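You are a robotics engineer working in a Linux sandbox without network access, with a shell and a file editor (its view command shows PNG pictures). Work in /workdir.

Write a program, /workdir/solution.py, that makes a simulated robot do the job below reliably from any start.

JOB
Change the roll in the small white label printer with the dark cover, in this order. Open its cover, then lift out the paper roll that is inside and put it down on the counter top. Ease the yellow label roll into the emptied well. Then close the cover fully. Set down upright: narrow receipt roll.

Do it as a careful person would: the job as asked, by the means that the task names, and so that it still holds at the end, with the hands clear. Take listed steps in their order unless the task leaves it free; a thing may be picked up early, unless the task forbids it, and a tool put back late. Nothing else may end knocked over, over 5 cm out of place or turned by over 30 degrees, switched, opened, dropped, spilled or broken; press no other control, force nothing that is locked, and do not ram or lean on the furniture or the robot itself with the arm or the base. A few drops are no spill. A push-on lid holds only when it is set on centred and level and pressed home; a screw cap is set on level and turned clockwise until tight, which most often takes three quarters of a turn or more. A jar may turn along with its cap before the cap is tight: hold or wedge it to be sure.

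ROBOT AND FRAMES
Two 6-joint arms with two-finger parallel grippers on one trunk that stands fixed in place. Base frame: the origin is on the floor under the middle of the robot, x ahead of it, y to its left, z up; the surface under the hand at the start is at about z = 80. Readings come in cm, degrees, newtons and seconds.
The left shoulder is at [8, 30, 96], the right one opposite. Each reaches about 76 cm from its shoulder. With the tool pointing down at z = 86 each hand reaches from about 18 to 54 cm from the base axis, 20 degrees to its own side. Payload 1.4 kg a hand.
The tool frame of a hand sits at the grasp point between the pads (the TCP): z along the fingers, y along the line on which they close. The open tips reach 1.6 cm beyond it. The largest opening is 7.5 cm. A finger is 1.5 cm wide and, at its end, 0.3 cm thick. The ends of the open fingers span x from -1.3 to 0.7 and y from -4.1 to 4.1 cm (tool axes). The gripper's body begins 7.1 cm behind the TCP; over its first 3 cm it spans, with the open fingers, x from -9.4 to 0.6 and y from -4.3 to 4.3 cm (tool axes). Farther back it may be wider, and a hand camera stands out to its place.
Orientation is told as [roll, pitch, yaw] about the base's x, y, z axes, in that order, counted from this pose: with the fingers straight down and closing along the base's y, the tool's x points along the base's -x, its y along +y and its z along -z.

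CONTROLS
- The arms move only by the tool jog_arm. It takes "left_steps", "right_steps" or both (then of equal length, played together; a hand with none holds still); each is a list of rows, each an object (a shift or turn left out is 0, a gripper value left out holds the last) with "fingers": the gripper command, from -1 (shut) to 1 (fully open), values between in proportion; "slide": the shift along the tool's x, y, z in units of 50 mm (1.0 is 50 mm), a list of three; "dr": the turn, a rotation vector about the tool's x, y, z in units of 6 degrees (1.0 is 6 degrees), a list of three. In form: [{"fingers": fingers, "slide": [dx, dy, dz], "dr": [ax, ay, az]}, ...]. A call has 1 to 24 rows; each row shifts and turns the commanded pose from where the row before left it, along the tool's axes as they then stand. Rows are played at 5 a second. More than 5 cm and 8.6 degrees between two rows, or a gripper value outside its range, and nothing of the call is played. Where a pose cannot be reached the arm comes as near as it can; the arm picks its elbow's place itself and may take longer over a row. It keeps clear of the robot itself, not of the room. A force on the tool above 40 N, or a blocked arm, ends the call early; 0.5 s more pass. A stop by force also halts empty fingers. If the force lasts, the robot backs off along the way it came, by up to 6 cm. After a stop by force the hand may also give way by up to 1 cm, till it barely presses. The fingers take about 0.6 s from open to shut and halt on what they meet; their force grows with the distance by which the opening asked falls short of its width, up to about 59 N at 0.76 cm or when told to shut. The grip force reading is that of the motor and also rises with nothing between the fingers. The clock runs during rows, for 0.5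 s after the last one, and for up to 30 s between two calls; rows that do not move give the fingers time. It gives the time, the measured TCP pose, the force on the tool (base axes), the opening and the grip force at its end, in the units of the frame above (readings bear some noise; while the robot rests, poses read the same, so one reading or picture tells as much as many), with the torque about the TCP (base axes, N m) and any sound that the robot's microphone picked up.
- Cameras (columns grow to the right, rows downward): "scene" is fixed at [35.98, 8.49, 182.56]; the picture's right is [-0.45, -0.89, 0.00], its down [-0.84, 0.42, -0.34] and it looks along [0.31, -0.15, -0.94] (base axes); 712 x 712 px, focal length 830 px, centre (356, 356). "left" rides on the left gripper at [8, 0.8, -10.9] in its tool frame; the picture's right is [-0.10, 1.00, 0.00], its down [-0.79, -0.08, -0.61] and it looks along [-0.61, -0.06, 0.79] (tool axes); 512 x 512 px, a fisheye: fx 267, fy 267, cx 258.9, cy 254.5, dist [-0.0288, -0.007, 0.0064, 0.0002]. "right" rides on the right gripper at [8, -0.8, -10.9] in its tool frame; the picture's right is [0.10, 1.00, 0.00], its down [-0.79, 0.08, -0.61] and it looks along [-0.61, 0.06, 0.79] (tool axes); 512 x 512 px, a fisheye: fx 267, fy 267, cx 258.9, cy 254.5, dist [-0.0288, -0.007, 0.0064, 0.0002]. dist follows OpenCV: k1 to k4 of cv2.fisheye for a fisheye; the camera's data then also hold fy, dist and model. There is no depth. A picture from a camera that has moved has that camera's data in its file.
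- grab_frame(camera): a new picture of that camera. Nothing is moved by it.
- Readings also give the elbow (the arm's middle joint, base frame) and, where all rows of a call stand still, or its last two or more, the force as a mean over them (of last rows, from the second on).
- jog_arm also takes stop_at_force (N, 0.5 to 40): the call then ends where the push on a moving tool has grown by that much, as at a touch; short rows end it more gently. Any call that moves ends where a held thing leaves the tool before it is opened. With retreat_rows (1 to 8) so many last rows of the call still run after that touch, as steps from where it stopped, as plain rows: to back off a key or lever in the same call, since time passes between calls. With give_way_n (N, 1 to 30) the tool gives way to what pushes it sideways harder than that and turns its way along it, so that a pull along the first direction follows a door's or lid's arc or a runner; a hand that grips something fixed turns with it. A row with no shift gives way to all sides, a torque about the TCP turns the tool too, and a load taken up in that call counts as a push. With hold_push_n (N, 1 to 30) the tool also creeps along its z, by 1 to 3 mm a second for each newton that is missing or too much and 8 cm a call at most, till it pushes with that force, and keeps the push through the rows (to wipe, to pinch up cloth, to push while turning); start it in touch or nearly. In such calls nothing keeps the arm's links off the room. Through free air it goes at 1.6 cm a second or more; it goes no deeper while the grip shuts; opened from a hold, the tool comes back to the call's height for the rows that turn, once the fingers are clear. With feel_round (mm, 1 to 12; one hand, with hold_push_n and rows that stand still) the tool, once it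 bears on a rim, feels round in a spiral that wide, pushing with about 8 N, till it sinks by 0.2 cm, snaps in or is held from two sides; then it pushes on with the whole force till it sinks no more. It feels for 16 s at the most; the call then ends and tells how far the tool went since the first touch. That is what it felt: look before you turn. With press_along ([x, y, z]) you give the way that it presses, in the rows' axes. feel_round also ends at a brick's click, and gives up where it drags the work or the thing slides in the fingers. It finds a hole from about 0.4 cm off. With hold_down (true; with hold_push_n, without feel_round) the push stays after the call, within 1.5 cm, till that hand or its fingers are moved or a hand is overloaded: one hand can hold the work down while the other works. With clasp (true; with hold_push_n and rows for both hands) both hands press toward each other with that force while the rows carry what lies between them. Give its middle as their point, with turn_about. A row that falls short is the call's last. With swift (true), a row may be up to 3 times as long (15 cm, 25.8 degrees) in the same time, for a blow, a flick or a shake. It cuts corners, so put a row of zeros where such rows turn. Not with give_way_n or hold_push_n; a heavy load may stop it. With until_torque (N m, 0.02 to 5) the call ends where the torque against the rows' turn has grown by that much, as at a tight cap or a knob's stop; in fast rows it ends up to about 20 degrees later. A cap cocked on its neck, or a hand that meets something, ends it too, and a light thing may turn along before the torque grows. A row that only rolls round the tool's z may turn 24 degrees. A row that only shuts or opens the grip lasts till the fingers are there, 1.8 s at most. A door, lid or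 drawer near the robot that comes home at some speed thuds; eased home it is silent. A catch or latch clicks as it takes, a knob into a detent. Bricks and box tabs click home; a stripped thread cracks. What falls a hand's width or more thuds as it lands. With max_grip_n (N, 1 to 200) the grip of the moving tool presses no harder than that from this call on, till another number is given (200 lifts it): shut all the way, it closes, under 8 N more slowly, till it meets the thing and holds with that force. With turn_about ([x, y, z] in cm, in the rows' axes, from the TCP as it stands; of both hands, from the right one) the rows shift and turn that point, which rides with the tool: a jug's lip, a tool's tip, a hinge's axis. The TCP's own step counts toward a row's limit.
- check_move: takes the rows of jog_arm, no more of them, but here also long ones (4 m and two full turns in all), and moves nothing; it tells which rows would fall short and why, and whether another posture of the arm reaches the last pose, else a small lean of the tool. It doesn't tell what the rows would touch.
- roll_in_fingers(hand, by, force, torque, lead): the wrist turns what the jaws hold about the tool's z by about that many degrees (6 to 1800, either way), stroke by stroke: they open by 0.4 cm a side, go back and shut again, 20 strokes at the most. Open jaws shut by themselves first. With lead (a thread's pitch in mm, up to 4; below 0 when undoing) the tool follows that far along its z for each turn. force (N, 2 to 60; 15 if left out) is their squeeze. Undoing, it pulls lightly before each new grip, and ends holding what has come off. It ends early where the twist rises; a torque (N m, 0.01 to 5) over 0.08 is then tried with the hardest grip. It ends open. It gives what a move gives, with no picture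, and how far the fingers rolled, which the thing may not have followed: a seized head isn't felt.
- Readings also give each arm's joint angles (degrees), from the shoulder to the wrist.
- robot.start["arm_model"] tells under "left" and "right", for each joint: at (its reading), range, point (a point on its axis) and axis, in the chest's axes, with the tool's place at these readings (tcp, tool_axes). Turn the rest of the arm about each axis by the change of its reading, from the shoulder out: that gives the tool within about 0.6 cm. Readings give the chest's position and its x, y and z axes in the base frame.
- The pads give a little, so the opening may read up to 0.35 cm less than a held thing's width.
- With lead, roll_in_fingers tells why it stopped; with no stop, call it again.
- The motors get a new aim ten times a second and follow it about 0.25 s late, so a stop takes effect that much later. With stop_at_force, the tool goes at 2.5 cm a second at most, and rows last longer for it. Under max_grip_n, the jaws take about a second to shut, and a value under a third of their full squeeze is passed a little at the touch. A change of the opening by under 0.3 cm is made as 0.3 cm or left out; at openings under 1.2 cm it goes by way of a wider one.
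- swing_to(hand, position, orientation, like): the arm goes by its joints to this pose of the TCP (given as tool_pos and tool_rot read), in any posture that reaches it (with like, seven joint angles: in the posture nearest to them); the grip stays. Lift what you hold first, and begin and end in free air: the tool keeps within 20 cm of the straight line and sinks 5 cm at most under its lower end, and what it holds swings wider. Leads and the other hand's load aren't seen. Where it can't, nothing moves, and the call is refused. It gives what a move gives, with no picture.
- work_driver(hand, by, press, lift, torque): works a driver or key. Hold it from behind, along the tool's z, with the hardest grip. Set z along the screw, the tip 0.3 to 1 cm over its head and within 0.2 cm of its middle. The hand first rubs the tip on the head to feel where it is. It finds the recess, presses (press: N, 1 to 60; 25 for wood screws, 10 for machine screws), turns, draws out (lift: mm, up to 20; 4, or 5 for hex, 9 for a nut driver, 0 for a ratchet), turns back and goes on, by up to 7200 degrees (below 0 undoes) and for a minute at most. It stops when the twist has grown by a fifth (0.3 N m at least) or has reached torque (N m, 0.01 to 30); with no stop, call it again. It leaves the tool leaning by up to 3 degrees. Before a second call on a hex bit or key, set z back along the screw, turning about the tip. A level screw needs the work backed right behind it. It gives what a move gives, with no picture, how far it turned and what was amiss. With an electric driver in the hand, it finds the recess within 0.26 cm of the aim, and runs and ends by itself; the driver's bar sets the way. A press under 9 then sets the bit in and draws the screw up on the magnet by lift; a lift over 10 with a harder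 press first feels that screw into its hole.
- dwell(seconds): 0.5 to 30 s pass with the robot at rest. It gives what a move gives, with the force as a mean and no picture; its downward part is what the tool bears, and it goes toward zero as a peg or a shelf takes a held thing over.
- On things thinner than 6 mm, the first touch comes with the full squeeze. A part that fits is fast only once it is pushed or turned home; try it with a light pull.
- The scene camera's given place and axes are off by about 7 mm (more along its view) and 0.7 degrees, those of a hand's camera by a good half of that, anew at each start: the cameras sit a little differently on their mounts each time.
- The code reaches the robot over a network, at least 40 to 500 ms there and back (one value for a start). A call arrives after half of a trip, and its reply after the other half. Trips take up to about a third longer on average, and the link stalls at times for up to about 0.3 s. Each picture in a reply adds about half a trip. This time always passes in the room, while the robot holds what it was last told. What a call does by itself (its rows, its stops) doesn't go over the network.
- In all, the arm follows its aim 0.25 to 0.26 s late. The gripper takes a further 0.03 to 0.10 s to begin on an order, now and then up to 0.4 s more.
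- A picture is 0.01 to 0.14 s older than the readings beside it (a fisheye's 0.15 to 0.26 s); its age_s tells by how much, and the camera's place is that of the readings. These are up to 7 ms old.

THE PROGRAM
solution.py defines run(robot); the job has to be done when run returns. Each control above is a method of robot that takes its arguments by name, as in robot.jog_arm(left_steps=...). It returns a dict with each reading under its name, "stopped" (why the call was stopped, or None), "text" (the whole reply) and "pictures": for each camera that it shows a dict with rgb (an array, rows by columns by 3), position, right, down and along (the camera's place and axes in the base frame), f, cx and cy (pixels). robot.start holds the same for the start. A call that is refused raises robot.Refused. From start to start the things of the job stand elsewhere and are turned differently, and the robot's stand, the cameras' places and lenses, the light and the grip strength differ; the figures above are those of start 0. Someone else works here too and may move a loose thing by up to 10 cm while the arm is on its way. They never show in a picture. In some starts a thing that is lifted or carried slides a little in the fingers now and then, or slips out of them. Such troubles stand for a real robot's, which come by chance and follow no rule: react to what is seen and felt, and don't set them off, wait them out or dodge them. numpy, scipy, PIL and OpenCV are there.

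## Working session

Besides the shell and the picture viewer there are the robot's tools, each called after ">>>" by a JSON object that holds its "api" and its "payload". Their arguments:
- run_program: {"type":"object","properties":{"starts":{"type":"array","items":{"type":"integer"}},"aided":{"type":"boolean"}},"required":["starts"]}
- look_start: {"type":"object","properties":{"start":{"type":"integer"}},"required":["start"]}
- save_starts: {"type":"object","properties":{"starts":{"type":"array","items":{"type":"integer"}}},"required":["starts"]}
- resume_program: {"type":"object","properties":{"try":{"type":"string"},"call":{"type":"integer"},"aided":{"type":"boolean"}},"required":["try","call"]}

Start 0 reads:
clock: 0.0
left_tool_pos: [39.78, 29.72, 88.57]
left_tool_rot: [-0.4, -0.2, -0.6]
left_wrist_force: [-1.2, -0.4, 0.3]
left_moment: [0.0, -0.01, 0.04]
left_gripper_width: 7.49
left_gripper_force: 0.1
left_joint angles: [0.3, 26.7, 0.0, 93.2, 59.9, 89.6, -0.3]
left_elbow: [19.81, 29.9, 119.59]
right_tool_pos: [39.81, -30.31, 88.47]
right_tool_rot: [-0.4, -0.3, 0.0]
right_wrist_force: [0.0, -0.4, 0.1]
right_moment: [0.0, 0.02, 0.01]
right_gripper_width: 7.49
right_gripper_force: 0.0
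right_joint angles: [-0.3, 26.8, 0.0, 93.2, 59.7, 90.4, -0.3]
right_elbow: [19.91, -30.11, 119.59]
chest position: [0.0, -0.0, 96.02]
chest axes: [[1.0, 0.0, 0.0], [0.0, 1.0, 0.0], [0.0, 0.0, 1.0]]
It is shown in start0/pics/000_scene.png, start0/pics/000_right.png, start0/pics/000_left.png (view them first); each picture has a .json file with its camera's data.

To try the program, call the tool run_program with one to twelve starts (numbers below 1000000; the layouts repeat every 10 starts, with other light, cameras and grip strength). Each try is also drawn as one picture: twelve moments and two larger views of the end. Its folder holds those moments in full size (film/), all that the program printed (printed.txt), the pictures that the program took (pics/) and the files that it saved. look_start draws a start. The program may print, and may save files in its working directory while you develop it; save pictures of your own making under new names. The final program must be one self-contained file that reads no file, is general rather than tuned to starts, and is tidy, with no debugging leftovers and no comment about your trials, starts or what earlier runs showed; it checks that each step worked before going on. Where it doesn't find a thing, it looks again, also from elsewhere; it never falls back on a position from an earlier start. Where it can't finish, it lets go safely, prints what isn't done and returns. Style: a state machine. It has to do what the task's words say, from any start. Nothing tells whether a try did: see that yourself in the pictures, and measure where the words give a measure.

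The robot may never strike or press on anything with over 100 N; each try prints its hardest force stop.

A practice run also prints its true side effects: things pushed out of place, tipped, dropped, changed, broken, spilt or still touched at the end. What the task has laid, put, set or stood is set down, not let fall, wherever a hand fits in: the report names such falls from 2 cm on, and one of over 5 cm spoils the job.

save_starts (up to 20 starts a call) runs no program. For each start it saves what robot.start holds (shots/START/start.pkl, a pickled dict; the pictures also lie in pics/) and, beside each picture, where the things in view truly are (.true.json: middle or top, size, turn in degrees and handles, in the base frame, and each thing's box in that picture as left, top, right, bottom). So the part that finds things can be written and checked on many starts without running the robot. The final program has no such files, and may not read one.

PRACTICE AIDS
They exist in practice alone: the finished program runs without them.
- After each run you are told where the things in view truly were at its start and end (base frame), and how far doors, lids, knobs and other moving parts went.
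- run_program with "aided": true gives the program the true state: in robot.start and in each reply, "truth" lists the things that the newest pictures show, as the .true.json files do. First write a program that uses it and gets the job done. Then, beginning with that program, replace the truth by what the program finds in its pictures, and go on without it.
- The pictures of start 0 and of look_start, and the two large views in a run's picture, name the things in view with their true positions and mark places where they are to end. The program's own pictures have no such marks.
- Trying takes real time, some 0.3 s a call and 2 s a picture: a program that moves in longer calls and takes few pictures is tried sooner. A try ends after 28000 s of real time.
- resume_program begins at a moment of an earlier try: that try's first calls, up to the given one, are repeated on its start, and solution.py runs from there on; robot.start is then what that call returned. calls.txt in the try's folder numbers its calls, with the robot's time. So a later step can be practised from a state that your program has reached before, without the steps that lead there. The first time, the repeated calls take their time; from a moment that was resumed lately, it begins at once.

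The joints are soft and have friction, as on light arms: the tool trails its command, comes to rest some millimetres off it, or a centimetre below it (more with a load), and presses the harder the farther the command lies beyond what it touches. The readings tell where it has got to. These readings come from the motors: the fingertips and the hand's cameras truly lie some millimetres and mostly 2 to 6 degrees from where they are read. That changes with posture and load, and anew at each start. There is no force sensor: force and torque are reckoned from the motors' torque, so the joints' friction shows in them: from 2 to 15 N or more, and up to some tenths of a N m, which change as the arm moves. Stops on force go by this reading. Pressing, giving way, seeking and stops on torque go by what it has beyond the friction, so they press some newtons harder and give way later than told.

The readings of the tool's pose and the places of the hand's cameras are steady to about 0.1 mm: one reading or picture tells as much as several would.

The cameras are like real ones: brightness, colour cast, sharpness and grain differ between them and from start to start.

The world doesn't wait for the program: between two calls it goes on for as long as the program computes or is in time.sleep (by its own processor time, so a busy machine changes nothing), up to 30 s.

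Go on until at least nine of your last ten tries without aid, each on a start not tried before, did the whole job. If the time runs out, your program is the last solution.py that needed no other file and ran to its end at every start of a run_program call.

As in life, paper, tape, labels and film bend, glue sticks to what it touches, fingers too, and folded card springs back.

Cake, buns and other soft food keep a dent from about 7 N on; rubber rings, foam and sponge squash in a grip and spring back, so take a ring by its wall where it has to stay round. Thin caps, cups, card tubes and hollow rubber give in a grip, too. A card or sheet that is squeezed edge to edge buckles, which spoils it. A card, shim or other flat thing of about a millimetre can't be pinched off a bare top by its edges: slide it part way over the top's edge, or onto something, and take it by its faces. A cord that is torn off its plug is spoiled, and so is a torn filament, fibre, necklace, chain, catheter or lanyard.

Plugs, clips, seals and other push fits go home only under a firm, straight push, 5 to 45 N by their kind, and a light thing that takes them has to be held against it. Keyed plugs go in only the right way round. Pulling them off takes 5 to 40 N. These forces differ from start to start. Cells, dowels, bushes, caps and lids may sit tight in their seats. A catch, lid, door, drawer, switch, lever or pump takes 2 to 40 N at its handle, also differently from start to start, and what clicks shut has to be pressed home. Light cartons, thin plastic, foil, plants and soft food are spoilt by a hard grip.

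```bash
cd /workdir; ls -laR . | head -50; cat start0/pics/*.json; nproc; free -g; python3 -c "import cv2, numpy, scipy; print(cv2.__version__, numpy.__version__, scipy.__version__)"; pip list 2>/dev/null
```

```text
.:
total 16
drwxr-xr-x  4 agent agent 4096 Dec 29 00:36 .
drwxr-xr-x 22 root  root  4096 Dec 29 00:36 ..
drwxr-xr-x  2 agent agent 4096 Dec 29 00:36 pics
drwxr-xr-x  3 agent agent 4096 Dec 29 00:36 start0

./pics:
total 8
drwxr-xr-x 2 agent agent 4096 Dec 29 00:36 .
drwxr-xr-x 4 agent agent 4096 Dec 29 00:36 ..

./start0:
total 12
drwxr-xr-x 3 agent agent 4096 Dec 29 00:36 .
drwxr-xr-x 4 agent agent 4096 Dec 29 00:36 ..
drwxr-xr-x 2 agent agent 4096 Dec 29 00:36 pics

./start0/pics:
total 1396
drwxr-xr-x 2 agent agent   4096 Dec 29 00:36 .
drwxr-xr-x 3 agent agent   4096 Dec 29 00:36 ..
-rw-r--r-- 1 agent agent    273 Jan  1  1970 000_left.json
-rw-r--r-- 1 agent agent 351766 Jan  1  1970 000_left.png
-rw-r--r-- 1 agent agent    273 Jan  1  1970 000_right.json
-rw-r--r-- 1 agent agent 361253 Jan  1  1970 000_right.png
-rw-r--r-- 1 agent agent    194 Jan  1  1970 000_scene.json
-rw-r--r-- 1 agent agent 691594 Jan  1  1970 000_scene.png
{"position": [31.75, 30.68, 99.49], "right": [0.1089, 0.9941, -0.0056], "down": [0.7835, -0.0824, 0.6158], "along": [0.6117, -0.0715, -0.7878], "f": 267.0, "cx": 258.9, "cy": 254.5, "fy": 267.0, "dist": [-0.0288, -0.007, 0.0064, 0.0002], "model": "fisheye", "age_s": 0.171}{"position": [31.85, -31.03, 99.32], "right": [-0.0965, 0.9953, -0.0074], "down": [0.7843, 0.0807, 0.6153], "along": [0.6129, 0.0536, -0.7883], "f": 267.0, "cx": 258.9, "cy": 254.5, "fy": 267.0, "dist": [-0.0288, -0.007, 0.0064, 0.0002], "model": "fisheye", "age_s": 0.243}{"position": [35.98, 8.49, 182.56], "right": [-0.4467, -0.8947, 0.0], "down": [-0.8401,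 0.4194, -0.344], "along": [0.3077, -0.1536, -0.939], "f": 829.9, "cx": 356.0, "cy": 356.0, "age_s": 0.024}2
               total        used        free      shared  buff/cache   available
Mem:               3           0           3           0           0           3
Swap:              0           0           0
4.12.0 2.3.5 1.16.1
```

View /workdir/start0/pics/000_scene.png

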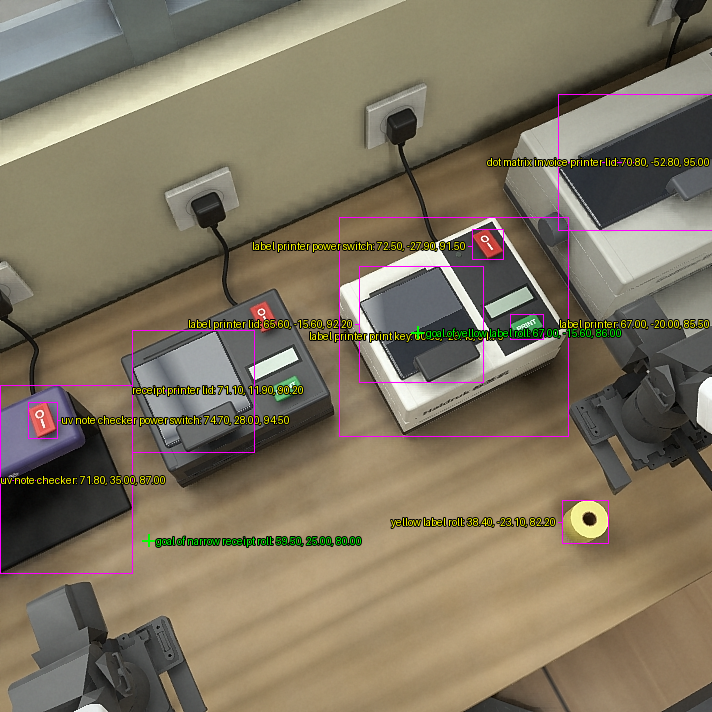

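View /workdir/start0/pics/000_right.png

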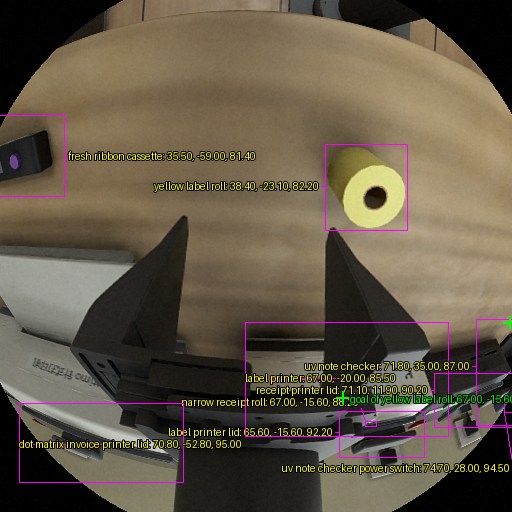

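View /workdir/start0/pics/000_left.png

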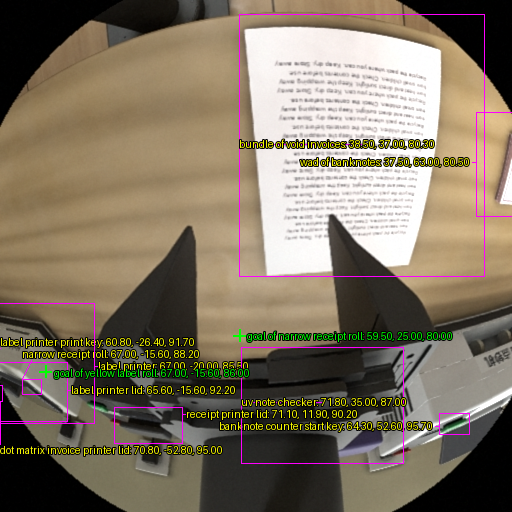

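>>> {"api": "save_starts", "payload": {"starts": [0,1,2,3,4,5,6,7,8,9,10,11,12,13,14,15,16,17,18,19]}}

```text
shots/0: start.pkl, pics/000_scene.true.json, pics/000_right.true.json, pics/000_left.true.json
shots/1: start.pkl, pics/000_scene.true.json, pics/000_right.true.json, pics/000_left.true.json
shots/2: start.pkl, pics/000_scene.true.json, pics/000_right.true.json, pics/000_left.true.json
shots/3: start.pkl, pics/000_scene.true.json, pics/000_right.true.json, pics/000_left.true.json
shots/4: start.pkl, pics/000_scene.true.json, pics/000_right.true.json, pics/000_left.true.json
shots/5: start.pkl, pics/000_scene.true.json, pics/000_right.true.json, pics/000_left.true.json
shots/6: start.pkl, pics/000_scene.true.json, pics/000_right.true.json, pics/000_left.true.json
shots/7: start.pkl, pics/000_scene.true.json, pics/000_right.true.json, pics/000_left.true.json
shots/8: start.pkl, pics/000_scene.true.json, pics/000_right.true.json, pics/000_left.true.json
shots/9: start.pkl, pics/000_scene.true.json, pics/000_right.true.json, pics/000_left.true.json
shots/10: start.pkl, pics/000_scene.true.json, pics/000_right.true.json, pics/000_left.true.json
shots/11: start.pkl, pics/000_scene.true.json, pics/000_right.true.json, pics/000_left.true.json
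shots/12: start.pkl, pics/000_scene.true.json, pics/000_right.true.json, pics/000_left.true.json
shots/13: start.pkl, pics/000_scene.true.json, pics/000_right.true.json, pics/000_left.true.json
shots/14: start.pkl, pics/000_scene.true.json, pics/000_right.true.json, pics/000_left.true.json
shots/15: start.pkl, pics/000_scene.true.json, pics/000_right.true.json, pics/000_left.true.json
shots/16: start.pkl, pics/000_scene.true.json, pics/000_right.true.json, pics/000_left.true.json
shots/17: start.pkl, pics/000_scene.true.json, pics/000_right.true.json, pics/000_left.true.json
shots/18: start.pkl, pics/000_scene.true.json, pics/000_right.true.json, pics/000_left.true.json
shots/19: start.pkl, pics/000_scene.true.json, pics/000_right.true.json, pics/000_left.true.json
```

```bash
cd /workdir; ls -R shots/0; cat shots/0/pics/000_scene.true.json; python3 -c "
import pickle
s=pickle.load(open('shots/0/start.pkl','rb'))
for k,v in s.items():
    if k=='pictures':
        for c,p in v.items(): print(c,{a:(b.shape if hasattr(b,'shape') else b) for a,b in p.items()})
    else: print(k,':',v)
"
```

```text
shots/0:
pics
start.pkl

shots/0/pics:
000_left.json
000_left.png
000_left.true.json
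000_right.json
000_right.png
000_right.true.json
000_scene.json
000_scene.png
000_scene.true.json
{"time_s": 0.0, "things": [{"name": "label printer lid", "centre": [65.6, -15.6, 92.2], "handles": [[60.3, -15.6, 94.1]], "moves": "turns", "axis": [0.0, 1.0, 0.0], "pivot": [72.6, -15.5, 91.7], "now": -0.0, "shut_open": [0.0, 79.0], "box": [359, 266, 483, 382]}, {"name": "narrow receipt roll", "centre": [67.0, -15.6, 88.2], "size": [4.4, 4.4, 4.5], "yaw": 90.0, "tilt": 0, "foot_top_z": [86.0, 90.5]}, {"name": "sales counter top", "top": [59.5, 25.0, 80.0], "size": [266.0, 62.0], "yaw": -90.0}, {"name": "yellow label roll", "centre": [38.4, -23.1, 82.2], "size": [4.4, 4.4, 4.5], "yaw": -30.0, "tilt": 0, "foot_top_z": [80.0, 84.5], "box": [562, 500, 608, 543]}, {"name": "label printer well", "top": [67.0, -15.6, 86.0], "size": [8.7, 8.7], "yaw": -90.0}, {"name": "bundle of void invoices", "centre": [38.5, 37.0, 80.3], "size": [14.8, 21.0, 0.7], "yaw": -90.0, "tilt": 0, "foot_top_z": [80.0, 80.7]}, {"name": "label printer print key", "centre": [60.8, -26.4, 91.7], "handles": [[60.8, -26.4, 92.0]], "moves": "slides", "axis": [0.0, 0.0, -1.0], "now": -0.0, "shut_open": [0.0, 0.4], "box": [510, 314, 543, 339]}, {"name": "label printer", "centre": [67.0, -20.0, 85.5], "size": [22.0, 18.0, 11.0], "yaw": -90.0, "tilt": 0, "foot_top_z": [80.0, 91.0], "box": [339, 217, 568, 436]}, {"name": "fresh ribbon cassette", "centre": [35.5, -59.0, 81.4], "size": [20.0, 3.6, 2.8], "yaw": -90.0, "tilt": 0, "foot_top_z": [80.0, 82.8]}, {"name": "label printer power switch", "centre": [72.5, -27.9, 91.5], "handles": [[71.2, -27.9, 91.9]], "moves": "turns", "axis": [0.0, -1.0, 0.0], "pivot": [72.5, -27.9, 91.4], "now": -7.0, "shut_open": [-7.0, 7.0], "box": [472, 229, 503, 259]}, {"name": "banknote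 counter start key", "centre": [64.3, 52.6, 95.7], "handles": [[64.3, 52.6, 96.0]], "moves": "slides", "axis": [0.0, 0.0, -1.0], "now": -0.0, "shut_open": [0.0, 0.4]}, {"name": "wad of banknotes", "centre": [37.5, 63.0, 80.5], "size": [15.5, 7.7, 1.1], "yaw": -90.0, "tilt": 0, "foot_top_z": [80.0, 81.1]}, {"name": "uv note checker power switch", "centre": [74.7, 28.0, 94.5], "handles": [[73.4, 28.0, 94.9]], "moves": "turns", "axis": [0.0, -1.0, 0.0], "pivot": [74.7, 28.0, 94.4], "now": -7.0, "shut_open": [-7.0, 7.0], "box": [28, 402, 57, 438]}, {"name": "uv note checker", "centre": [71.8, 35.0, 87.0], "size": [20.0, 13.5, 14.0], "yaw": -90.0, "tilt": 0, "foot_top_z": [80.0, 94.0], "box": [0, 385, 132, 573]}, {"name": "receipt printer lid", "centre": [71.1, 11.9, 90.2], "handles": [[65.7, 11.9, 92.1]], "moves": "turns", "axis": [0.0, 1.0, 0.0], "pivot": [78.0, 11.9, 89.7], "now": -0.0, "shut_open": [0.0, 79.0], "box": [132, 330, 254, 452]}, {"name": "dot matrix invoice printer lid", "centre": [70.8, -52.8, 95.0], "handles": [[65.5, -52.8, 97.1]], "moves": "turns", "axis": [0.0, 1.0, 0.0], "pivot": [76.3, -52.8, 94.7], "now": -0.0, "shut_open": [0.0, 79.0], "box": [558, 94, 712, 230]}]}stopped : None
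text : clock: 0.0
left_tool_pos: [39.78, 29.72, 88.57]
left_tool_rot: [-0.4, -0.2, -0.6]
left_wrist_force: [-1.2, -0.4, 0.3]
left_moment: [0.0, -0.01, 0.04]
left_gripper_width: 7.49
left_gripper_force: 0.1
left_joint angles: [0.3, 26.7, 0.0, 93.2, 59.9, 89.6, -0.3]
left_elbow: [19.81, 29.9, 119.59]
right_tool_pos: [39.81, -30.31, 88.47]
right_tool_rot: [-0.4, -0.3, 0.0]
right_wrist_force: [0.0, -0.4, 0.1]
right_moment: [0.0, 0.02, 0.01]
right_gripper_width: 7.49
right_gripper_force: 0.0
right_joint angles: [-0.3, 26.8, 0.0, 93.2, 59.7, 90.4, -0.3]
right_elbow: [19.91, -30.11, 119.59]
chest position: [0.0, -0.0, 96.02]
chest axes: [[1.0, 0.0, 0.0], [0.0, 1.0, 0.0], [0.0, 0.0, 1.0]]
clock : 0.0
left_tool_pos : [39.78, 29.72, 88.57]
left_tool_rot : [-0.4, -0.2, -0.6]
left_wrist_force : [-1.2, -0.4, 0.3]
left_moment : [0.0, -0.01, 0.04]
left_gripper_width : 7.49
left_gripper_force : 0.1
left_joint angles : [0.3, 26.7, 0.0, 93.2, 59.9, 89.6, -0.3]
left_elbow : [19.81, 29.9, 119.59]
right_tool_pos : [39.81, -30.31, 88.47]
right_tool_rot : [-0.4, -0.3, 0.0]
right_wrist_force : [0.0, -0.4, 0.1]
right_moment : [0.0, 0.02, 0.01]
right_gripper_width : 7.49
right_gripper_force : 0.0
right_joint angles : [-0.3, 26.8, 0.0, 93.2, 59.7, 90.4, -0.3]
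right_elbow : [19.91, -30.11, 119.59]
chest position : [0.0, -0.0, 96.02]
chest axes : [[1.0, 0.0, 0.0], [0.0, 1.0, 0.0], [0.0, 0.0, 1.0]]
scene {'position': (3,), 'right': (3,), 'down': (3,), 'along': (3,), 'f': 829.9, 'cx': 356.0, 'cy': 356.0, 'age_s': 0.024, 'rgb': (712, 712, 3)}
right {'position': (3,), 'right': (3,), 'down': (3,), 'along': (3,), 'f': 267.0, 'cx': 258.9, 'cy': 254.5, 'fy': 267.0, 'dist': (4,), 'model': 'fisheye', 'age_s': 0.243, 'rgb': (512, 512, 3)}
left {'position': (3,), 'right': (3,), 'down': (3,), 'along': (3,), 'f': 267.0, 'cx': 258.9, 'cy': 254.5, 'fy': 267.0, 'dist': (4,), 'model': 'fisheye', 'age_s': 0.171, 'rgb': (512, 512, 3)}
arm_model : {'left': {'at': [0.33, 26.66, 0.0, 93.17, 59.94, 89.65, -0.26], 'range': [[-148.0, 173.0], [-88.0, 118.0], [0.0, 0.0], [2.0, 175.0], [-88.0, 88.0], [2.0, 178.0], [-118.0, 118.0]], 'point': [[6.0, 30.0, -4.09], [8.0, 29.99, 0.0], [8.0, 29.99, 0.0], [19.85, 29.92, 23.59], [44.08, 29.78, 16.61], [48.06, 29.76, 9.23], [44.13, 29.76, 5.68]], 'axis': [[0.0, 0.0, -1.0], [0.0058, 1.0, 0.0], [0.0, 0.0, 0.0], [0.0058, 1.0, 0.0], [0.0058, 1.0, 0.0], [1.0, -0.0058, 0.0039], [-0.0038, 0.0062, 1.0]], 'slides': [False, False, False, False, False, False, False], 'tcp': [39.78, 29.72, -7.44], 'tool_axes': [[-0.9999, 0.0103, -0.0039], [0.0103, 0.9999, -0.0061], [0.0038, -0.0062, -1.0]]}, 'right': {'at': [-0.29, 26.78, 0.0, 93.23, 59.73, 90.4, -0.29], 'range': [[-148.0, 173.0], [-88.0, 118.0], [0.0, 0.0], [2.0, 175.0], [-88.0, 88.0], [2.0, 178.0], [-118.0, 118.0]], 'point': [[6.0, -30.0, -4.09], [8.0, -30.01, 0.0], [8.0, -30.01, 0.0], [19.89, -30.07, 23.57], [44.11, -30.19, 16.51], [48.09, -30.21, 9.13], [44.16, -30.22, 5.58]], 'axis': [[0.0, 0.0, 1.0], [0.005, 1.0, 0.0], [0.0, 0.0, 0.0], [0.005, 1.0, 0.0], [0.005, 1.0, 0.0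], [-1.0, 0.005, -0.0045], [0.0045, -0.0069, -1.0]], 'slides': [False, False, False, False, False, False, False], 'tcp': [39.82, -30.31, -7.54], 'tool_axes': [[-1.0, 0.0, -0.0045], [0.0, 1.0, -0.0069], [0.0045, -0.0069, -1.0]]}}
```

```bash
cd /workdir; cat > tools_sum.py <<'E'
import json,pickle,sys
from PIL import Image
for s in range(20):
    d=json.load(open(f'shots/{s}/pics/000_scene.true.json'))
    st=pickle.load(open(f'shots/{s}/start.pkl','rb'))
    print('==',s,'L',st['left_tool_pos'],'R',st['right_tool_pos'],'chest',st['chest position'], 'cam',st['pictures']['scene']['position'],st['pictures']['scene']['f'])
    for t in d['things']:
        if any(k in t['name'] for k in ['label printer','roll','counter top']) and 'key' not in t['name'] and 'switch' not in t['name']:
            print('  ',{k:v for k,v in t.items() if k not in('moves',)})
E
python3 tools_sum.py; python3 -c "
from PIL import Image
for k in range(4):
    im=Image.new('RGB',(712*3,712*2))
    for i in range(6):
        s=k*6+i
        if s<20: im.paste(Image.open(f'shots/{s}/pics/000_scene.png'),(712*(i%3),712*(i//3)))
    im.save(f'/tmp/m{k}.png')
"
```

```text
== 0 L [39.78, 29.72, 88.57] R [39.81, -30.31, 88.47] chest [0.0, -0.0, 96.02] cam [ 35.98   8.49 182.56] 829.9
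   {'name': 'label printer lid', 'centre': [65.6, -15.6, 92.2], 'handles': [[60.3, -15.6, 94.1]], 'axis': [0.0, 1.0, 0.0], 'pivot': [72.6, -15.5, 91.7], 'now': -0.0, 'shut_open': [0.0, 79.0], 'box': [359, 266, 483, 382]}
   {'name': 'narrow receipt roll', 'centre': [67.0, -15.6, 88.2], 'size': [4.4, 4.4, 4.5], 'yaw': 90.0, 'tilt': 0, 'foot_top_z': [86.0, 90.5]}
   {'name': 'sales counter top', 'top': [59.5, 25.0, 80.0], 'size': [266.0, 62.0], 'yaw': -90.0}
   {'name': 'yellow label roll', 'centre': [38.4, -23.1, 82.2], 'size': [4.4, 4.4, 4.5], 'yaw': -30.0, 'tilt': 0, 'foot_top_z': [80.0, 84.5], 'box': [562, 500, 608, 543]}
   {'name': 'label printer well', 'top': [67.0, -15.6, 86.0], 'size': [8.7, 8.7], 'yaw': -90.0}
   {'name': 'label printer', 'centre': [67.0, -20.0, 85.5], 'size': [22.0, 18.0, 11.0], 'yaw': -90.0, 'tilt': 0, 'foot_top_z': [80.0, 91.0], 'box': [339, 217, 568, 436]}
== 1 L [39.67, 29.98, 88.42] R [39.8, -30.12, 88.32] chest [0.01, 0.0, 96.0] cam [ 30.09  94.41 167.14] 978.1
   {'name': 'label printer lid', 'centre': [60.6, -20.6, 92.2], 'handles': [[55.3, -20.6, 94.1]], 'axis': [0.0, 1.0, 0.0], 'pivot': [67.6, -20.5, 91.7], 'now': -0.0, 'shut_open': [0.0, 79.0], 'box': [204, 298, 310, 351]}
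   {'name': 'narrow receipt roll', 'centre': [62.0, -20.6, 88.2], 'size': [4.4, 4.4, 4.5], 'yaw': 90.0, 'tilt': 0, 'foot_top_z': [86.0, 90.5]}
   {'name': 'sales counter top', 'top': [54.5, 20.0, 80.0], 'size': [266.0, 62.0], 'yaw': -90.0}
   {'name': 'yellow label roll', 'centre': [44.7, -31.5, 82.2], 'size': [4.4, 4.4, 4.5], 'yaw': 144.0, 'tilt': 0, 'foot_top_z': [80.0, 84.5], 'box': [367, 329, 396, 369]}
   {'name': 'label printer well', 'top': [62.0, -20.6, 86.0], 'size': [8.7, 8.7], 'yaw': -90.0}
   {'name': 'label printer', 'centre': [62.0, -25.0, 85.5], 'size': [22.0, 18.0, 11.0], 'yaw': -90.0, 'tilt': 0, 'foot_top_z': [80.0, 91.0], 'box': [180, 272, 334, 417]}
== 2 L [39.78, 30.09, 88.58] R [39.82, -29.71, 88.41] chest [-0.0, -0.0, 95.98] cam [ 29.83 -10.89 218.58] 978.1
   {'name': 'label printer lid', 'centre': [70.6, -10.6, 92.2], 'handles': [[65.3, -10.6, 94.1]], 'axis': [0.0, 1.0, 0.0], 'pivot': [77.6, -10.5, 91.7], 'now': -0.0, 'shut_open': [0.0, 79.0], 'box': [475, 244, 587, 355]}
   {'name': 'narrow receipt roll', 'centre': [72.0, -10.6, 88.2], 'size': [4.4, 4.4, 4.5], 'yaw': 90.0, 'tilt': 0, 'foot_top_z': [86.0, 90.5]}
   {'name': 'sales counter top', 'top': [64.5, 30.0, 80.0], 'size': [266.0, 62.0], 'yaw': -90.0}
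   {'name': 'yellow label roll', 'centre': [42.8, -16.3, 82.2], 'size': [4.4, 4.4, 4.5], 'yaw': -121.0, 'tilt': 0, 'foot_top_z': [80.0, 84.5], 'box': [429, 495, 464, 529]}
   {'name': 'label printer', 'centre': [72.0, -15.0, 85.5], 'size': [22.0, 18.0, 11.0], 'yaw': -90.0, 'tilt': 0, 'foot_top_z': [80.0, 91.0], 'box': [447, 224, 662, 429]}
== 3 L [39.79, 29.72, 88.52] R [39.75, -29.95, 88.41] chest [-0.0, -0.0, 96.0] cam [ 52.17 -11.7  182.08] 734.2
   {'name': 'label printer lid', 'centre': [60.6, -20.6, 92.2], 'handles': [[55.3, -20.6, 94.1]], 'axis': [0.0, 1.0, 0.0], 'pivot': [67.6, -20.5, 91.7], 'now': -0.0, 'shut_open': [0.0, 79.0], 'box': [314, 513, 445, 643]}
   {'name': 'narrow receipt roll', 'centre': [62.0, -20.6, 88.2], 'size': [4.4, 4.4, 4.5], 'yaw': 90.0, 'tilt': 0, 'foot_top_z': [86.0, 90.5]}
   {'name': 'sales counter top', 'top': [54.5, 20.0, 80.0], 'size': [266.0, 62.0], 'yaw': -90.0}
   {'name': 'yellow label roll', 'centre': [40.5, -19.1, 82.2], 'size': [4.4, 4.4, 4.5], 'yaw': -112.0, 'tilt': 0, 'foot_top_z': [80.0, 84.5], 'box': [245, 444, 281, 477]}
   {'name': 'label printer well', 'top': [62.0, -20.6, 86.0], 'size': [8.7, 8.7], 'yaw': -90.0}
   {'name': 'label printer', 'centre': [62.0, -25.0, 85.5], 'size': [22.0, 18.0, 11.0], 'yaw': -90.0, 'tilt': 0, 'foot_top_z': [80.0, 91.0], 'box': [249, 487, 470, 712]}
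== 4 L [39.97, 29.89, 88.6] R [39.36, -30.04, 88.49] chest [0.0, -0.0, 96.01] cam [ 59.44  19.77 179.79] 813.7
   {'name': 'label printer lid', 'centre': [60.6, -15.6, 92.2], 'handles': [[55.3, -15.6, 94.1]], 'axis': [0.0, 1.0, 0.0], 'pivot': [67.6, -15.5, 91.7], 'now': -0.0, 'shut_open': [0.0, 79.0], 'box': [211, 226, 341, 335]}
   {'name': 'narrow receipt roll', 'centre': [62.0, -15.6, 88.2], 'size': [4.4, 4.4, 4.5], 'yaw': 90.0, 'tilt': 0, 'foot_top_z': [86.0, 90.5]}
   {'name': 'sales counter top', 'top': [54.5, 25.0, 80.0], 'size': [266.0, 62.0], 'yaw': -90.0}
   {'name': 'yellow label roll', 'centre': [43.0, -9.8, 82.2], 'size': [4.4, 4.4, 4.5], 'yaw': -70.0, 'tilt': 0, 'foot_top_z': [80.0, 84.5], 'box': [416, 293, 455, 337]}
   {'name': 'label printer well', 'top': [62.0, -15.6, 86.0], 'size': [8.7, 8.7], 'yaw': -90.0}
   {'name': 'label printer', 'centre': [62.0, -20.0, 85.5], 'size': [22.0, 18.0, 11.0], 'yaw': -90.0, 'tilt': 0, 'foot_top_z': [80.0, 91.0], 'box': [172, 152, 359, 375]}
== 5 L [39.73, 29.82, 88.55] R [39.78, -30.33, 88.45] chest [-0.0, 0.0, 96.01] cam [ 25.75  -2.87 180.89] 763.3
   {'name': 'label printer lid', 'centre': [65.6, -15.6, 92.2], 'handles': [[60.3, -15.6, 94.1]], 'axis': [0.0, 1.0, 0.0], 'pivot': [72.6, -15.5, 91.7], 'now': -0.0, 'shut_open': [0.0, 79.0], 'box': [489, 233, 595, 342]}
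   {'name': 'narrow receipt roll', 'centre': [67.0, -15.6, 88.2], 'size': [4.4, 4.4, 4.5], 'yaw': 90.0, 'tilt': 0, 'foot_top_z': [86.0, 90.5]}
   {'name': 'sales counter top', 'top': [59.5, 25.0, 80.0], 'size': [266.0, 62.0], 'yaw': -90.0}
   {'name': 'yellow label roll', 'centre': [43.3, -28.2, 82.2], 'size': [4.4, 4.4, 4.5], 'yaw': 20.0, 'tilt': 0, 'foot_top_z': [80.0, 84.5], 'box': [562, 490, 606, 525]}
   {'name': 'label printer well', 'top': [67.0, -15.6, 86.0], 'size': [8.7, 8.7], 'yaw': -90.0}
   {'name': 'label printer', 'centre': [67.0, -20.0, 85.5], 'size': [22.0, 18.0, 11.0], 'yaw': -90.0, 'tilt': 0, 'foot_top_z': [80.0, 91.0], 'box': [461, 213, 673, 406]}
== 6 L [39.87, 29.87, 88.62] R [39.64, -30.19, 88.41] chest [0.01, 0.01, 95.99] cam [ 31.33 -50.38 212.96] 978.1
   {'name': 'label printer lid', 'centre': [60.6, -20.6, 92.2], 'handles': [[55.3, -20.6, 94.1]], 'axis': [0.0, 1.0, 0.0], 'pivot': [67.6, -20.5, 91.7], 'now': -0.0, 'shut_open': [0.0, 79.0], 'box': [443, 376, 563, 480]}
   {'name': 'narrow receipt roll', 'centre': [62.0, -20.6, 88.2], 'size': [4.4, 4.4, 4.5], 'yaw': 90.0, 'tilt': 0, 'foot_top_z': [86.0, 90.5]}
   {'name': 'sales counter top', 'top': [54.5, 20.0, 80.0], 'size': [266.0, 62.0], 'yaw': -90.0}
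   {'name': 'yellow label roll', 'centre': [45.2, -36.9, 82.2], 'size': [4.4, 4.4, 4.5], 'yaw': -126.0, 'tilt': 0, 'foot_top_z': [80.0, 84.5], 'box': [407, 587, 444, 623]}
   {'name': 'label printer well', 'top': [62.0, -20.6, 86.0], 'size': [8.7, 8.7], 'yaw': -90.0}
   {'name': 'label printer', 'centre': [62.0, -25.0, 85.5], 'size': [22.0, 18.0, 11.0], 'yaw': -90.0, 'tilt': 0, 'foot_top_z': [80.0, 91.0], 'box': [419, 366, 617, 579]}
== 7 L [39.9, 29.98, 88.48] R [39.85, -30.0, 88.37] chest [0.01, 0.01, 96.01] cam [ 37.55  -5.3  184.15] 698.4
   {'name': 'label printer lid', 'centre': [60.6, -20.6, 92.2], 'handles': [[55.3, -20.6, 94.1]], 'axis': [0.0, 1.0, 0.0], 'pivot': [67.6, -20.5, 91.7], 'now': -0.0, 'shut_open': [0.0, 79.0], 'box': [491, 275, 600, 389]}
   {'name': 'narrow receipt roll', 'centre': [62.0, -20.6, 88.2], 'size': [4.4, 4.4, 4.5], 'yaw': 90.0, 'tilt': 0, 'foot_top_z': [86.0, 90.5]}
   {'name': 'sales counter top', 'top': [54.5, 20.0, 80.0], 'size': [266.0, 62.0], 'yaw': -90.0}
   {'name': 'yellow label roll', 'centre': [32.9, -24.2, 82.2], 'size': [4.4, 4.4, 4.5], 'yaw': 13.0, 'tilt': 0, 'foot_top_z': [80.0, 84.5], 'box': [442, 509, 477, 544]}
   {'name': 'label printer well', 'top': [62.0, -20.6, 86.0], 'size': [8.7, 8.7], 'yaw': -90.0}
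   {'name': 'label printer', 'centre': [62.0, -25.0, 85.5], 'size': [22.0, 18.0, 11.0], 'yaw': -90.0, 'tilt': 0, 'foot_top_z': [80.0, 91.0], 'box': [460, 252, 673, 430]}
== 8 L [39.73, 30.0, 88.59] R [39.86, -30.28, 88.46] chest [0.01, 0.0, 96.0] cam [ 56.86  -5.38 184.8 ] 865.3
   {'name': 'label printer lid', 'centre': [60.6, -20.6, 92.2], 'handles': [[55.3, -20.6, 94.1]], 'axis': [0.0, 1.0, 0.0], 'pivot': [67.6, -20.5, 91.7], 'now': -0.0, 'shut_open': [0.0, 79.0], 'box': [186, 520, 327, 673]}
   {'name': 'narrow receipt roll', 'centre': [62.0, -20.6, 88.2], 'size': [4.4, 4.4, 4.5], 'yaw': 90.0, 'tilt': 0, 'foot_top_z': [86.0, 90.5]}
   {'name': 'sales counter top', 'top': [54.5, 20.0, 80.0], 'size': [266.0, 62.0], 'yaw': -90.0}
   {'name': 'yellow label roll', 'centre': [47.6, -30.2, 82.2], 'size': [4.4, 4.4, 4.5], 'yaw': 14.0, 'tilt': 0, 'foot_top_z': [80.0, 84.5], 'box': [121, 516, 159, 539]}
   {'name': 'label printer well', 'top': [62.0, -20.6, 86.0], 'size': [8.7, 8.7], 'yaw': -90.0}
   {'name': 'label printer', 'centre': [62.0, -25.0, 85.5], 'size': [22.0, 18.0, 11.0], 'yaw': -90.0, 'tilt': 0, 'foot_top_z': [80.0, 91.0], 'box': [93, 492, 353, 712]}
== 9 L [39.69, 29.97, 88.55] R [39.68, -29.99, 88.45] chest [-0.02, 0.01, 96.0] cam [ 65.19  12.22 184.87] 745.3
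   {'name': 'label printer lid', 'centre': [60.6, -25.6, 92.2], 'handles': [[55.3, -25.6, 94.1]], 'axis': [0.0, 1.0, 0.0], 'pivot': [67.6, -25.5, 91.7], 'now': -0.0, 'shut_open': [0.0, 79.0], 'box': [94, 323, 215, 447]}
   {'name': 'narrow receipt roll', 'centre': [62.0, -25.6, 88.2], 'size': [4.4, 4.4, 4.5], 'yaw': 90.0, 'tilt': 0, 'foot_top_z': [86.0, 90.5]}
   {'name': 'sales counter top', 'top': [54.5, 15.0, 80.0], 'size': [266.0, 62.0], 'yaw': -90.0}
   {'name': 'yellow label roll', 'centre': [46.4, -19.1, 82.2], 'size': [4.4, 4.4, 4.5], 'yaw': -130.0, 'tilt': 0, 'foot_top_z': [80.0, 84.5], 'box': [265, 339, 299, 378]}
   {'name': 'label printer well', 'top': [62.0, -25.6, 86.0], 'size': [8.7, 8.7], 'yaw': -90.0}
   {'name': 'label printer', 'centre': [62.0, -30.0, 85.5], 'size': [22.0, 18.0, 11.0], 'yaw': -90.0, 'tilt': 0, 'foot_top_z': [80.0, 91.0], 'box': [28, 273, 252, 488]}
== 10 L [39.75, 30.01, 88.54] R [39.8, -29.7, 88.46] chest [-0.01, -0.01, 96.0] cam [ 50.94 -22.17 181.47] 861.3
   {'name': 'label printer lid', 'centre': [65.6, -15.6, 92.2], 'handles': [[60.3, -15.6, 94.1]], 'axis': [0.0, 1.0, 0.0], 'pivot': [72.6, -15.5, 91.7], 'now': -0.0, 'shut_open': [0.0, 79.0], 'box': [415, 454, 558, 576]}
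   {'name': 'narrow receipt roll', 'centre': [67.0, -15.6, 88.2], 'size': [4.4, 4.4, 4.5], 'yaw': 90.0, 'tilt': 0, 'foot_top_z': [86.0, 90.5]}
   {'name': 'sales counter top', 'top': [59.5, 25.0, 80.0], 'size': [266.0, 62.0], 'yaw': -90.0}
   {'name': 'yellow label roll', 'centre': [38.4, -23.1, 82.2], 'size': [4.4, 4.4, 4.5], 'yaw': -30.0, 'tilt': 0, 'foot_top_z': [80.0, 84.5], 'box': [208, 602, 254, 645]}
   {'name': 'label printer well', 'top': [67.0, -15.6, 86.0], 'size': [8.7, 8.7], 'yaw': -90.0}
   {'name': 'label printer', 'centre': [67.0, -20.0, 85.5], 'size': [22.0, 18.0, 11.0], 'yaw': -90.0, 'tilt': 0, 'foot_top_z': [80.0, 91.0], 'box': [391, 443, 604, 683]}
== 11 L [39.76, 29.94, 88.52] R [39.9, -30.09, 88.47] chest [0.01, -0.01, 96.01] cam [ 49.94  46.08 170.16] 808.7
   {'name': 'label printer lid', 'centre': [60.6, -20.6, 92.2], 'handles': [[55.3, -20.6, 94.1]], 'axis': [0.0, 1.0, 0.0], 'pivot': [67.6, -20.5, 91.7], 'now': -0.0, 'shut_open': [0.0, 79.0], 'box': [192, 264, 302, 337]}
   {'name': 'narrow receipt roll', 'centre': [62.0, -20.6, 88.2], 'size': [4.4, 4.4, 4.5], 'yaw': 90.0, 'tilt': 0, 'foot_top_z': [86.0, 90.5]}
   {'name': 'sales counter top', 'top': [54.5, 20.0, 80.0], 'size': [266.0, 62.0], 'yaw': -90.0}
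   {'name': 'yellow label roll', 'centre': [44.7, -31.5, 82.2], 'size': [4.4, 4.4, 4.5], 'yaw': 144.0, 'tilt': 0, 'foot_top_z': [80.0, 84.5], 'box': [357, 269, 387, 303]}
   {'name': 'label printer well', 'top': [62.0, -20.6, 86.0], 'size': [8.7, 8.7], 'yaw': -90.0}
   {'name': 'label printer', 'centre': [62.0, -25.0, 85.5], 'size': [22.0, 18.0, 11.0], 'yaw': -90.0, 'tilt': 0, 'foot_top_z': [80.0, 91.0], 'box': [168, 219, 316, 393]}
== 12 L [39.79, 29.96, 88.55] R [39.8, -30.16, 88.45] chest [0.0, -0.0, 96.01] cam [ 36.49 -15.1  183.36] 916.9
   {'name': 'label printer lid', 'centre': [70.6, -10.6, 92.2], 'handles': [[65.3, -10.6, 94.1]], 'axis': [0.0, 1.0, 0.0], 'pivot': [77.6, -10.5, 91.7], 'now': -0.0, 'shut_open': [0.0, 79.0], 'box': [471, 287, 617, 428]}
   {'name': 'narrow receipt roll', 'centre': [72.0, -10.6, 88.2], 'size': [4.4, 4.4, 4.5], 'yaw': 90.0, 'tilt': 0, 'foot_top_z': [86.0, 90.5]}
   {'name': 'sales counter top', 'top': [64.5, 30.0, 80.0], 'size': [266.0, 62.0], 'yaw': -90.0}
   {'name': 'yellow label roll', 'centre': [42.8, -16.3, 82.2], 'size': [4.4, 4.4, 4.5], 'yaw': -121.0, 'tilt': 0, 'foot_top_z': [80.0, 84.5], 'box': [371, 587, 414, 632]}
   {'name': 'label printer', 'centre': [72.0, -15.0, 85.5], 'size': [22.0, 18.0, 11.0], 'yaw': -90.0, 'tilt': 0, 'foot_top_z': [80.0, 91.0], 'box': [431, 266, 707, 534]}
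== 13 L [39.78, 29.99, 88.52] R [39.7, -30.31, 88.41] chest [0.02, 0.01, 95.99] cam [ 55.15  -2.89 183.4 ] 860.1
   {'name': 'label printer lid', 'centre': [60.6, -20.6, 92.2], 'handles': [[55.3, -20.6, 94.1]], 'axis': [0.0, 1.0, 0.0], 'pivot': [67.6, -20.5, 91.7], 'now': -0.0, 'shut_open': [0.0, 79.0], 'box': [161, 483, 298, 632]}
   {'name': 'narrow receipt roll', 'centre': [62.0, -20.6, 88.2], 'size': [4.4, 4.4, 4.5], 'yaw': 90.0, 'tilt': 0, 'foot_top_z': [86.0, 90.5]}
   {'name': 'sales counter top', 'top': [54.5, 20.0, 80.0], 'size': [266.0, 62.0], 'yaw': -90.0}
   {'name': 'yellow label roll', 'centre': [40.5, -19.1, 82.2], 'size': [4.4, 4.4, 4.5], 'yaw': -112.0, 'tilt': 0, 'foot_top_z': [80.0, 84.5], 'box': [156, 358, 200, 397]}
   {'name': 'label printer well', 'top': [62.0, -20.6, 86.0], 'size': [8.7, 8.7], 'yaw': -90.0}
   {'name': 'label printer', 'centre': [62.0, -25.0, 85.5], 'size': [22.0, 18.0, 11.0], 'yaw': -90.0, 'tilt': 0, 'foot_top_z': [80.0, 91.0], 'box': [67, 456, 325, 699]}
== 14 L [39.93, 29.74, 88.62] R [39.38, -30.07, 88.47] chest [-0.0, -0.01, 96.01] cam [ 70.06  -9.36 179.61] 891.9
   {'name': 'label printer lid', 'centre': [60.6, -15.6, 92.2], 'handles': [[55.3, -15.6, 94.1]], 'axis': [0.0, 1.0, 0.0], 'pivot': [67.6, -15.5, 91.7], 'now': -0.0, 'shut_open': [0.0, 79.0], 'box': [179, 501, 337, 677]}
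   {'name': 'narrow receipt roll', 'centre': [62.0, -15.6, 88.2], 'size': [4.4, 4.4, 4.5], 'yaw': 90.0, 'tilt': 0, 'foot_top_z': [86.0, 90.5]}
   {'name': 'sales counter top', 'top': [54.5, 25.0, 80.0], 'size': [266.0, 62.0], 'yaw': -90.0}
   {'name': 'yellow label roll', 'centre': [43.0, -9.8, 82.2], 'size': [4.4, 4.4, 4.5], 'yaw': -70.0, 'tilt': 0, 'foot_top_z': [80.0, 84.5], 'box': [203, 392, 248, 440]}
   {'name': 'label printer well', 'top': [62.0, -15.6, 86.0], 'size': [8.7, 8.7], 'yaw': -90.0}
   {'name': 'label printer', 'centre': [62.0, -20.0, 85.5], 'size': [22.0, 18.0, 11.0], 'yaw': -90.0, 'tilt': 0, 'foot_top_z': [80.0, 91.0], 'box': [73, 480, 366, 712]}
== 15 L [39.75, 29.74, 88.55] R [39.79, -30.22, 88.43] chest [-0.01, 0.0, 96.0] cam [ 54.04   6.46 185.42] 838.7
   {'name': 'label printer lid', 'centre': [65.6, -15.6, 92.2], 'handles': [[60.3, -15.6, 94.1]], 'axis': [0.0, 1.0, 0.0], 'pivot': [72.6, -15.5, 91.7], 'now': -0.0, 'shut_open': [0.0, 79.0], 'box': [310, 178, 450, 307]}
   {'name': 'narrow receipt roll', 'centre': [67.0, -15.6, 88.2], 'size': [4.4, 4.4, 4.5], 'yaw': 90.0, 'tilt': 0, 'foot_top_z': [86.0, 90.5]}
   {'name': 'sales counter top', 'top': [59.5, 25.0, 80.0], 'size': [266.0, 62.0], 'yaw': -90.0}
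   {'name': 'yellow label roll', 'centre': [43.3, -28.2, 82.2], 'size': [4.4, 4.4, 4.5], 'yaw': 20.0, 'tilt': 0, 'foot_top_z': [80.0, 84.5], 'box': [565, 272, 610, 310]}
   {'name': 'label printer well', 'top': [67.0, -15.6, 86.0], 'size': [8.7, 8.7], 'yaw': -90.0}
   {'name': 'label printer', 'centre': [67.0, -20.0, 85.5], 'size': [22.0, 18.0, 11.0], 'yaw': -90.0, 'tilt': 0, 'foot_top_z': [80.0, 91.0], 'box': [283, 100, 513, 346]}
== 16 L [39.76, 30.05, 88.55] R [39.67, -30.31, 88.43] chest [-0.01, 0.02, 96.01] cam [ 53.55 -42.29 217.29] 978.1
   {'name': 'label printer lid', 'centre': [60.6, -20.6, 92.2], 'handles': [[55.3, -20.6, 94.1]], 'axis': [0.0, 1.0, 0.0], 'pivot': [67.6, -20.5, 91.7], 'now': -0.0, 'shut_open': [0.0, 79.0], 'box': [379, 456, 494, 557]}
   {'name': 'narrow receipt roll', 'centre': [62.0, -20.6, 88.2], 'size': [4.4, 4.4, 4.5], 'yaw': 90.0, 'tilt': 0, 'foot_top_z': [86.0, 90.5]}
   {'name': 'sales counter top', 'top': [54.5, 20.0, 80.0], 'size': [266.0, 62.0], 'yaw': -90.0}
   {'name': 'yellow label roll', 'centre': [45.2, -36.9, 82.2], 'size': [4.4, 4.4, 4.5], 'yaw': -126.0, 'tilt': 0, 'foot_top_z': [80.0, 84.5], 'box': [272, 603, 307, 629]}
   {'name': 'label printer well', 'top': [62.0, -20.6, 86.0], 'size': [8.7, 8.7], 'yaw': -90.0}
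   {'name': 'label printer', 'centre': [62.0, -25.0, 85.5], 'size': [22.0, 18.0, 11.0], 'yaw': -90.0, 'tilt': 0, 'foot_top_z': [80.0, 91.0], 'box': [348, 445, 518, 646]}
== 17 L [39.86, 30.4, 88.49] R [39.87, -30.08, 88.4] chest [-0.02, 0.01, 96.0] cam [ 52.27 -17.72 182.97] 803.7
   {'name': 'label printer lid', 'centre': [60.6, -20.6, 92.2], 'handles': [[55.3, -20.6, 94.1]], 'axis': [0.0, 1.0, 0.0], 'pivot': [67.6, -20.5, 91.7], 'now': -0.0, 'shut_open': [0.0, 79.0], 'box': [352, 541, 496, 682]}
   {'name': 'narrow receipt roll', 'centre': [62.0, -20.6, 88.2], 'size': [4.4, 4.4, 4.5], 'yaw': 90.0, 'tilt': 0, 'foot_top_z': [86.0, 90.5]}
   {'name': 'sales counter top', 'top': [54.5, 20.0, 80.0], 'size': [266.0, 62.0], 'yaw': -90.0}
   {'name': 'yellow label roll', 'centre': [32.9, -24.2, 82.2], 'size': [4.4, 4.4, 4.5], 'yaw': 13.0, 'tilt': 0, 'foot_top_z': [80.0, 84.5], 'box': [174, 502, 217, 539]}
   {'name': 'label printer well', 'top': [62.0, -20.6, 86.0], 'size': [8.7, 8.7], 'yaw': -90.0}
   {'name': 'label printer', 'centre': [62.0, -25.0, 85.5], 'size': [22.0, 18.0, 11.0], 'yaw': -90.0, 'tilt': 0, 'foot_top_z': [80.0, 91.0], 'box': [293, 519, 525, 712]}
== 18 L [39.7, 29.85, 88.57] R [39.86, -30.07, 88.45] chest [0.01, 0.0, 96.01] cam [ 77.44  14.01 178.34] 723.5
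   {'name': 'label printer lid', 'centre': [60.6, -20.6, 92.2], 'handles': [[55.3, -20.6, 94.1]], 'axis': [0.0, 1.0, 0.0], 'pivot': [67.6, -20.5, 91.7], 'now': -0.0, 'shut_open': [0.0, 79.0], 'box': [90, 380, 212, 508]}
   {'name': 'narrow receipt roll', 'centre': [62.0, -20.6, 88.2], 'size': [4.4, 4.4, 4.5], 'yaw': 90.0, 'tilt': 0, 'foot_top_z': [86.0, 90.5]}
   {'name': 'sales counter top', 'top': [54.5, 20.0, 80.0], 'size': [266.0, 62.0], 'yaw': -90.0}
   {'name': 'yellow label roll', 'centre': [47.6, -30.2, 82.2], 'size': [4.4, 4.4, 4.5], 'yaw': 14.0, 'tilt': 0, 'foot_top_z': [80.0, 84.5], 'box': [146, 339, 183, 378]}
   {'name': 'label printer well', 'top': [62.0, -20.6, 86.0], 'size': [8.7, 8.7], 'yaw': -90.0}
   {'name': 'label printer', 'centre': [62.0, -25.0, 85.5], 'size': [22.0, 18.0, 11.0], 'yaw': -90.0, 'tilt': 0, 'foot_top_z': [80.0, 91.0], 'box': [12, 349, 245, 556]}
== 19 L [39.67, 29.77, 88.47] R [39.72, -29.97, 88.41] chest [0.0, 0.02, 95.99] cam [ 54.87  -6.29 186.9 ] 921.8
   {'name': 'label printer lid', 'centre': [60.6, -25.6, 92.2], 'handles': [[55.3, -25.6, 94.1]], 'axis': [0.0, 1.0, 0.0], 'pivot': [67.6, -25.5, 91.7], 'now': -0.0, 'shut_open': [0.0, 79.0], 'box': [128, 442, 247, 584]}
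   {'name': 'narrow receipt roll', 'centre': [62.0, -25.6, 88.2], 'size': [4.4, 4.4, 4.5], 'yaw': 90.0, 'tilt': 0, 'foot_top_z': [86.0, 90.5]}
   {'name': 'sales counter top', 'top': [54.5, 15.0, 80.0], 'size': [266.0, 62.0], 'yaw': -90.0}
   {'name': 'yellow label roll', 'centre': [46.4, -19.1, 82.2], 'size': [4.4, 4.4, 4.5], 'yaw': -130.0, 'tilt': 0, 'foot_top_z': [80.0, 84.5], 'box': [220, 347, 264, 388]}
   {'name': 'label printer well', 'top': [62.0, -25.6, 86.0], 'size': [8.7, 8.7], 'yaw': -90.0}
   {'name': 'label printer', 'centre': [62.0, -30.0, 85.5], 'size': [22.0, 18.0, 11.0], 'yaw': -90.0, 'tilt': 0, 'foot_top_z': [80.0, 91.0], 'box': [34, 425, 272, 625]}
```

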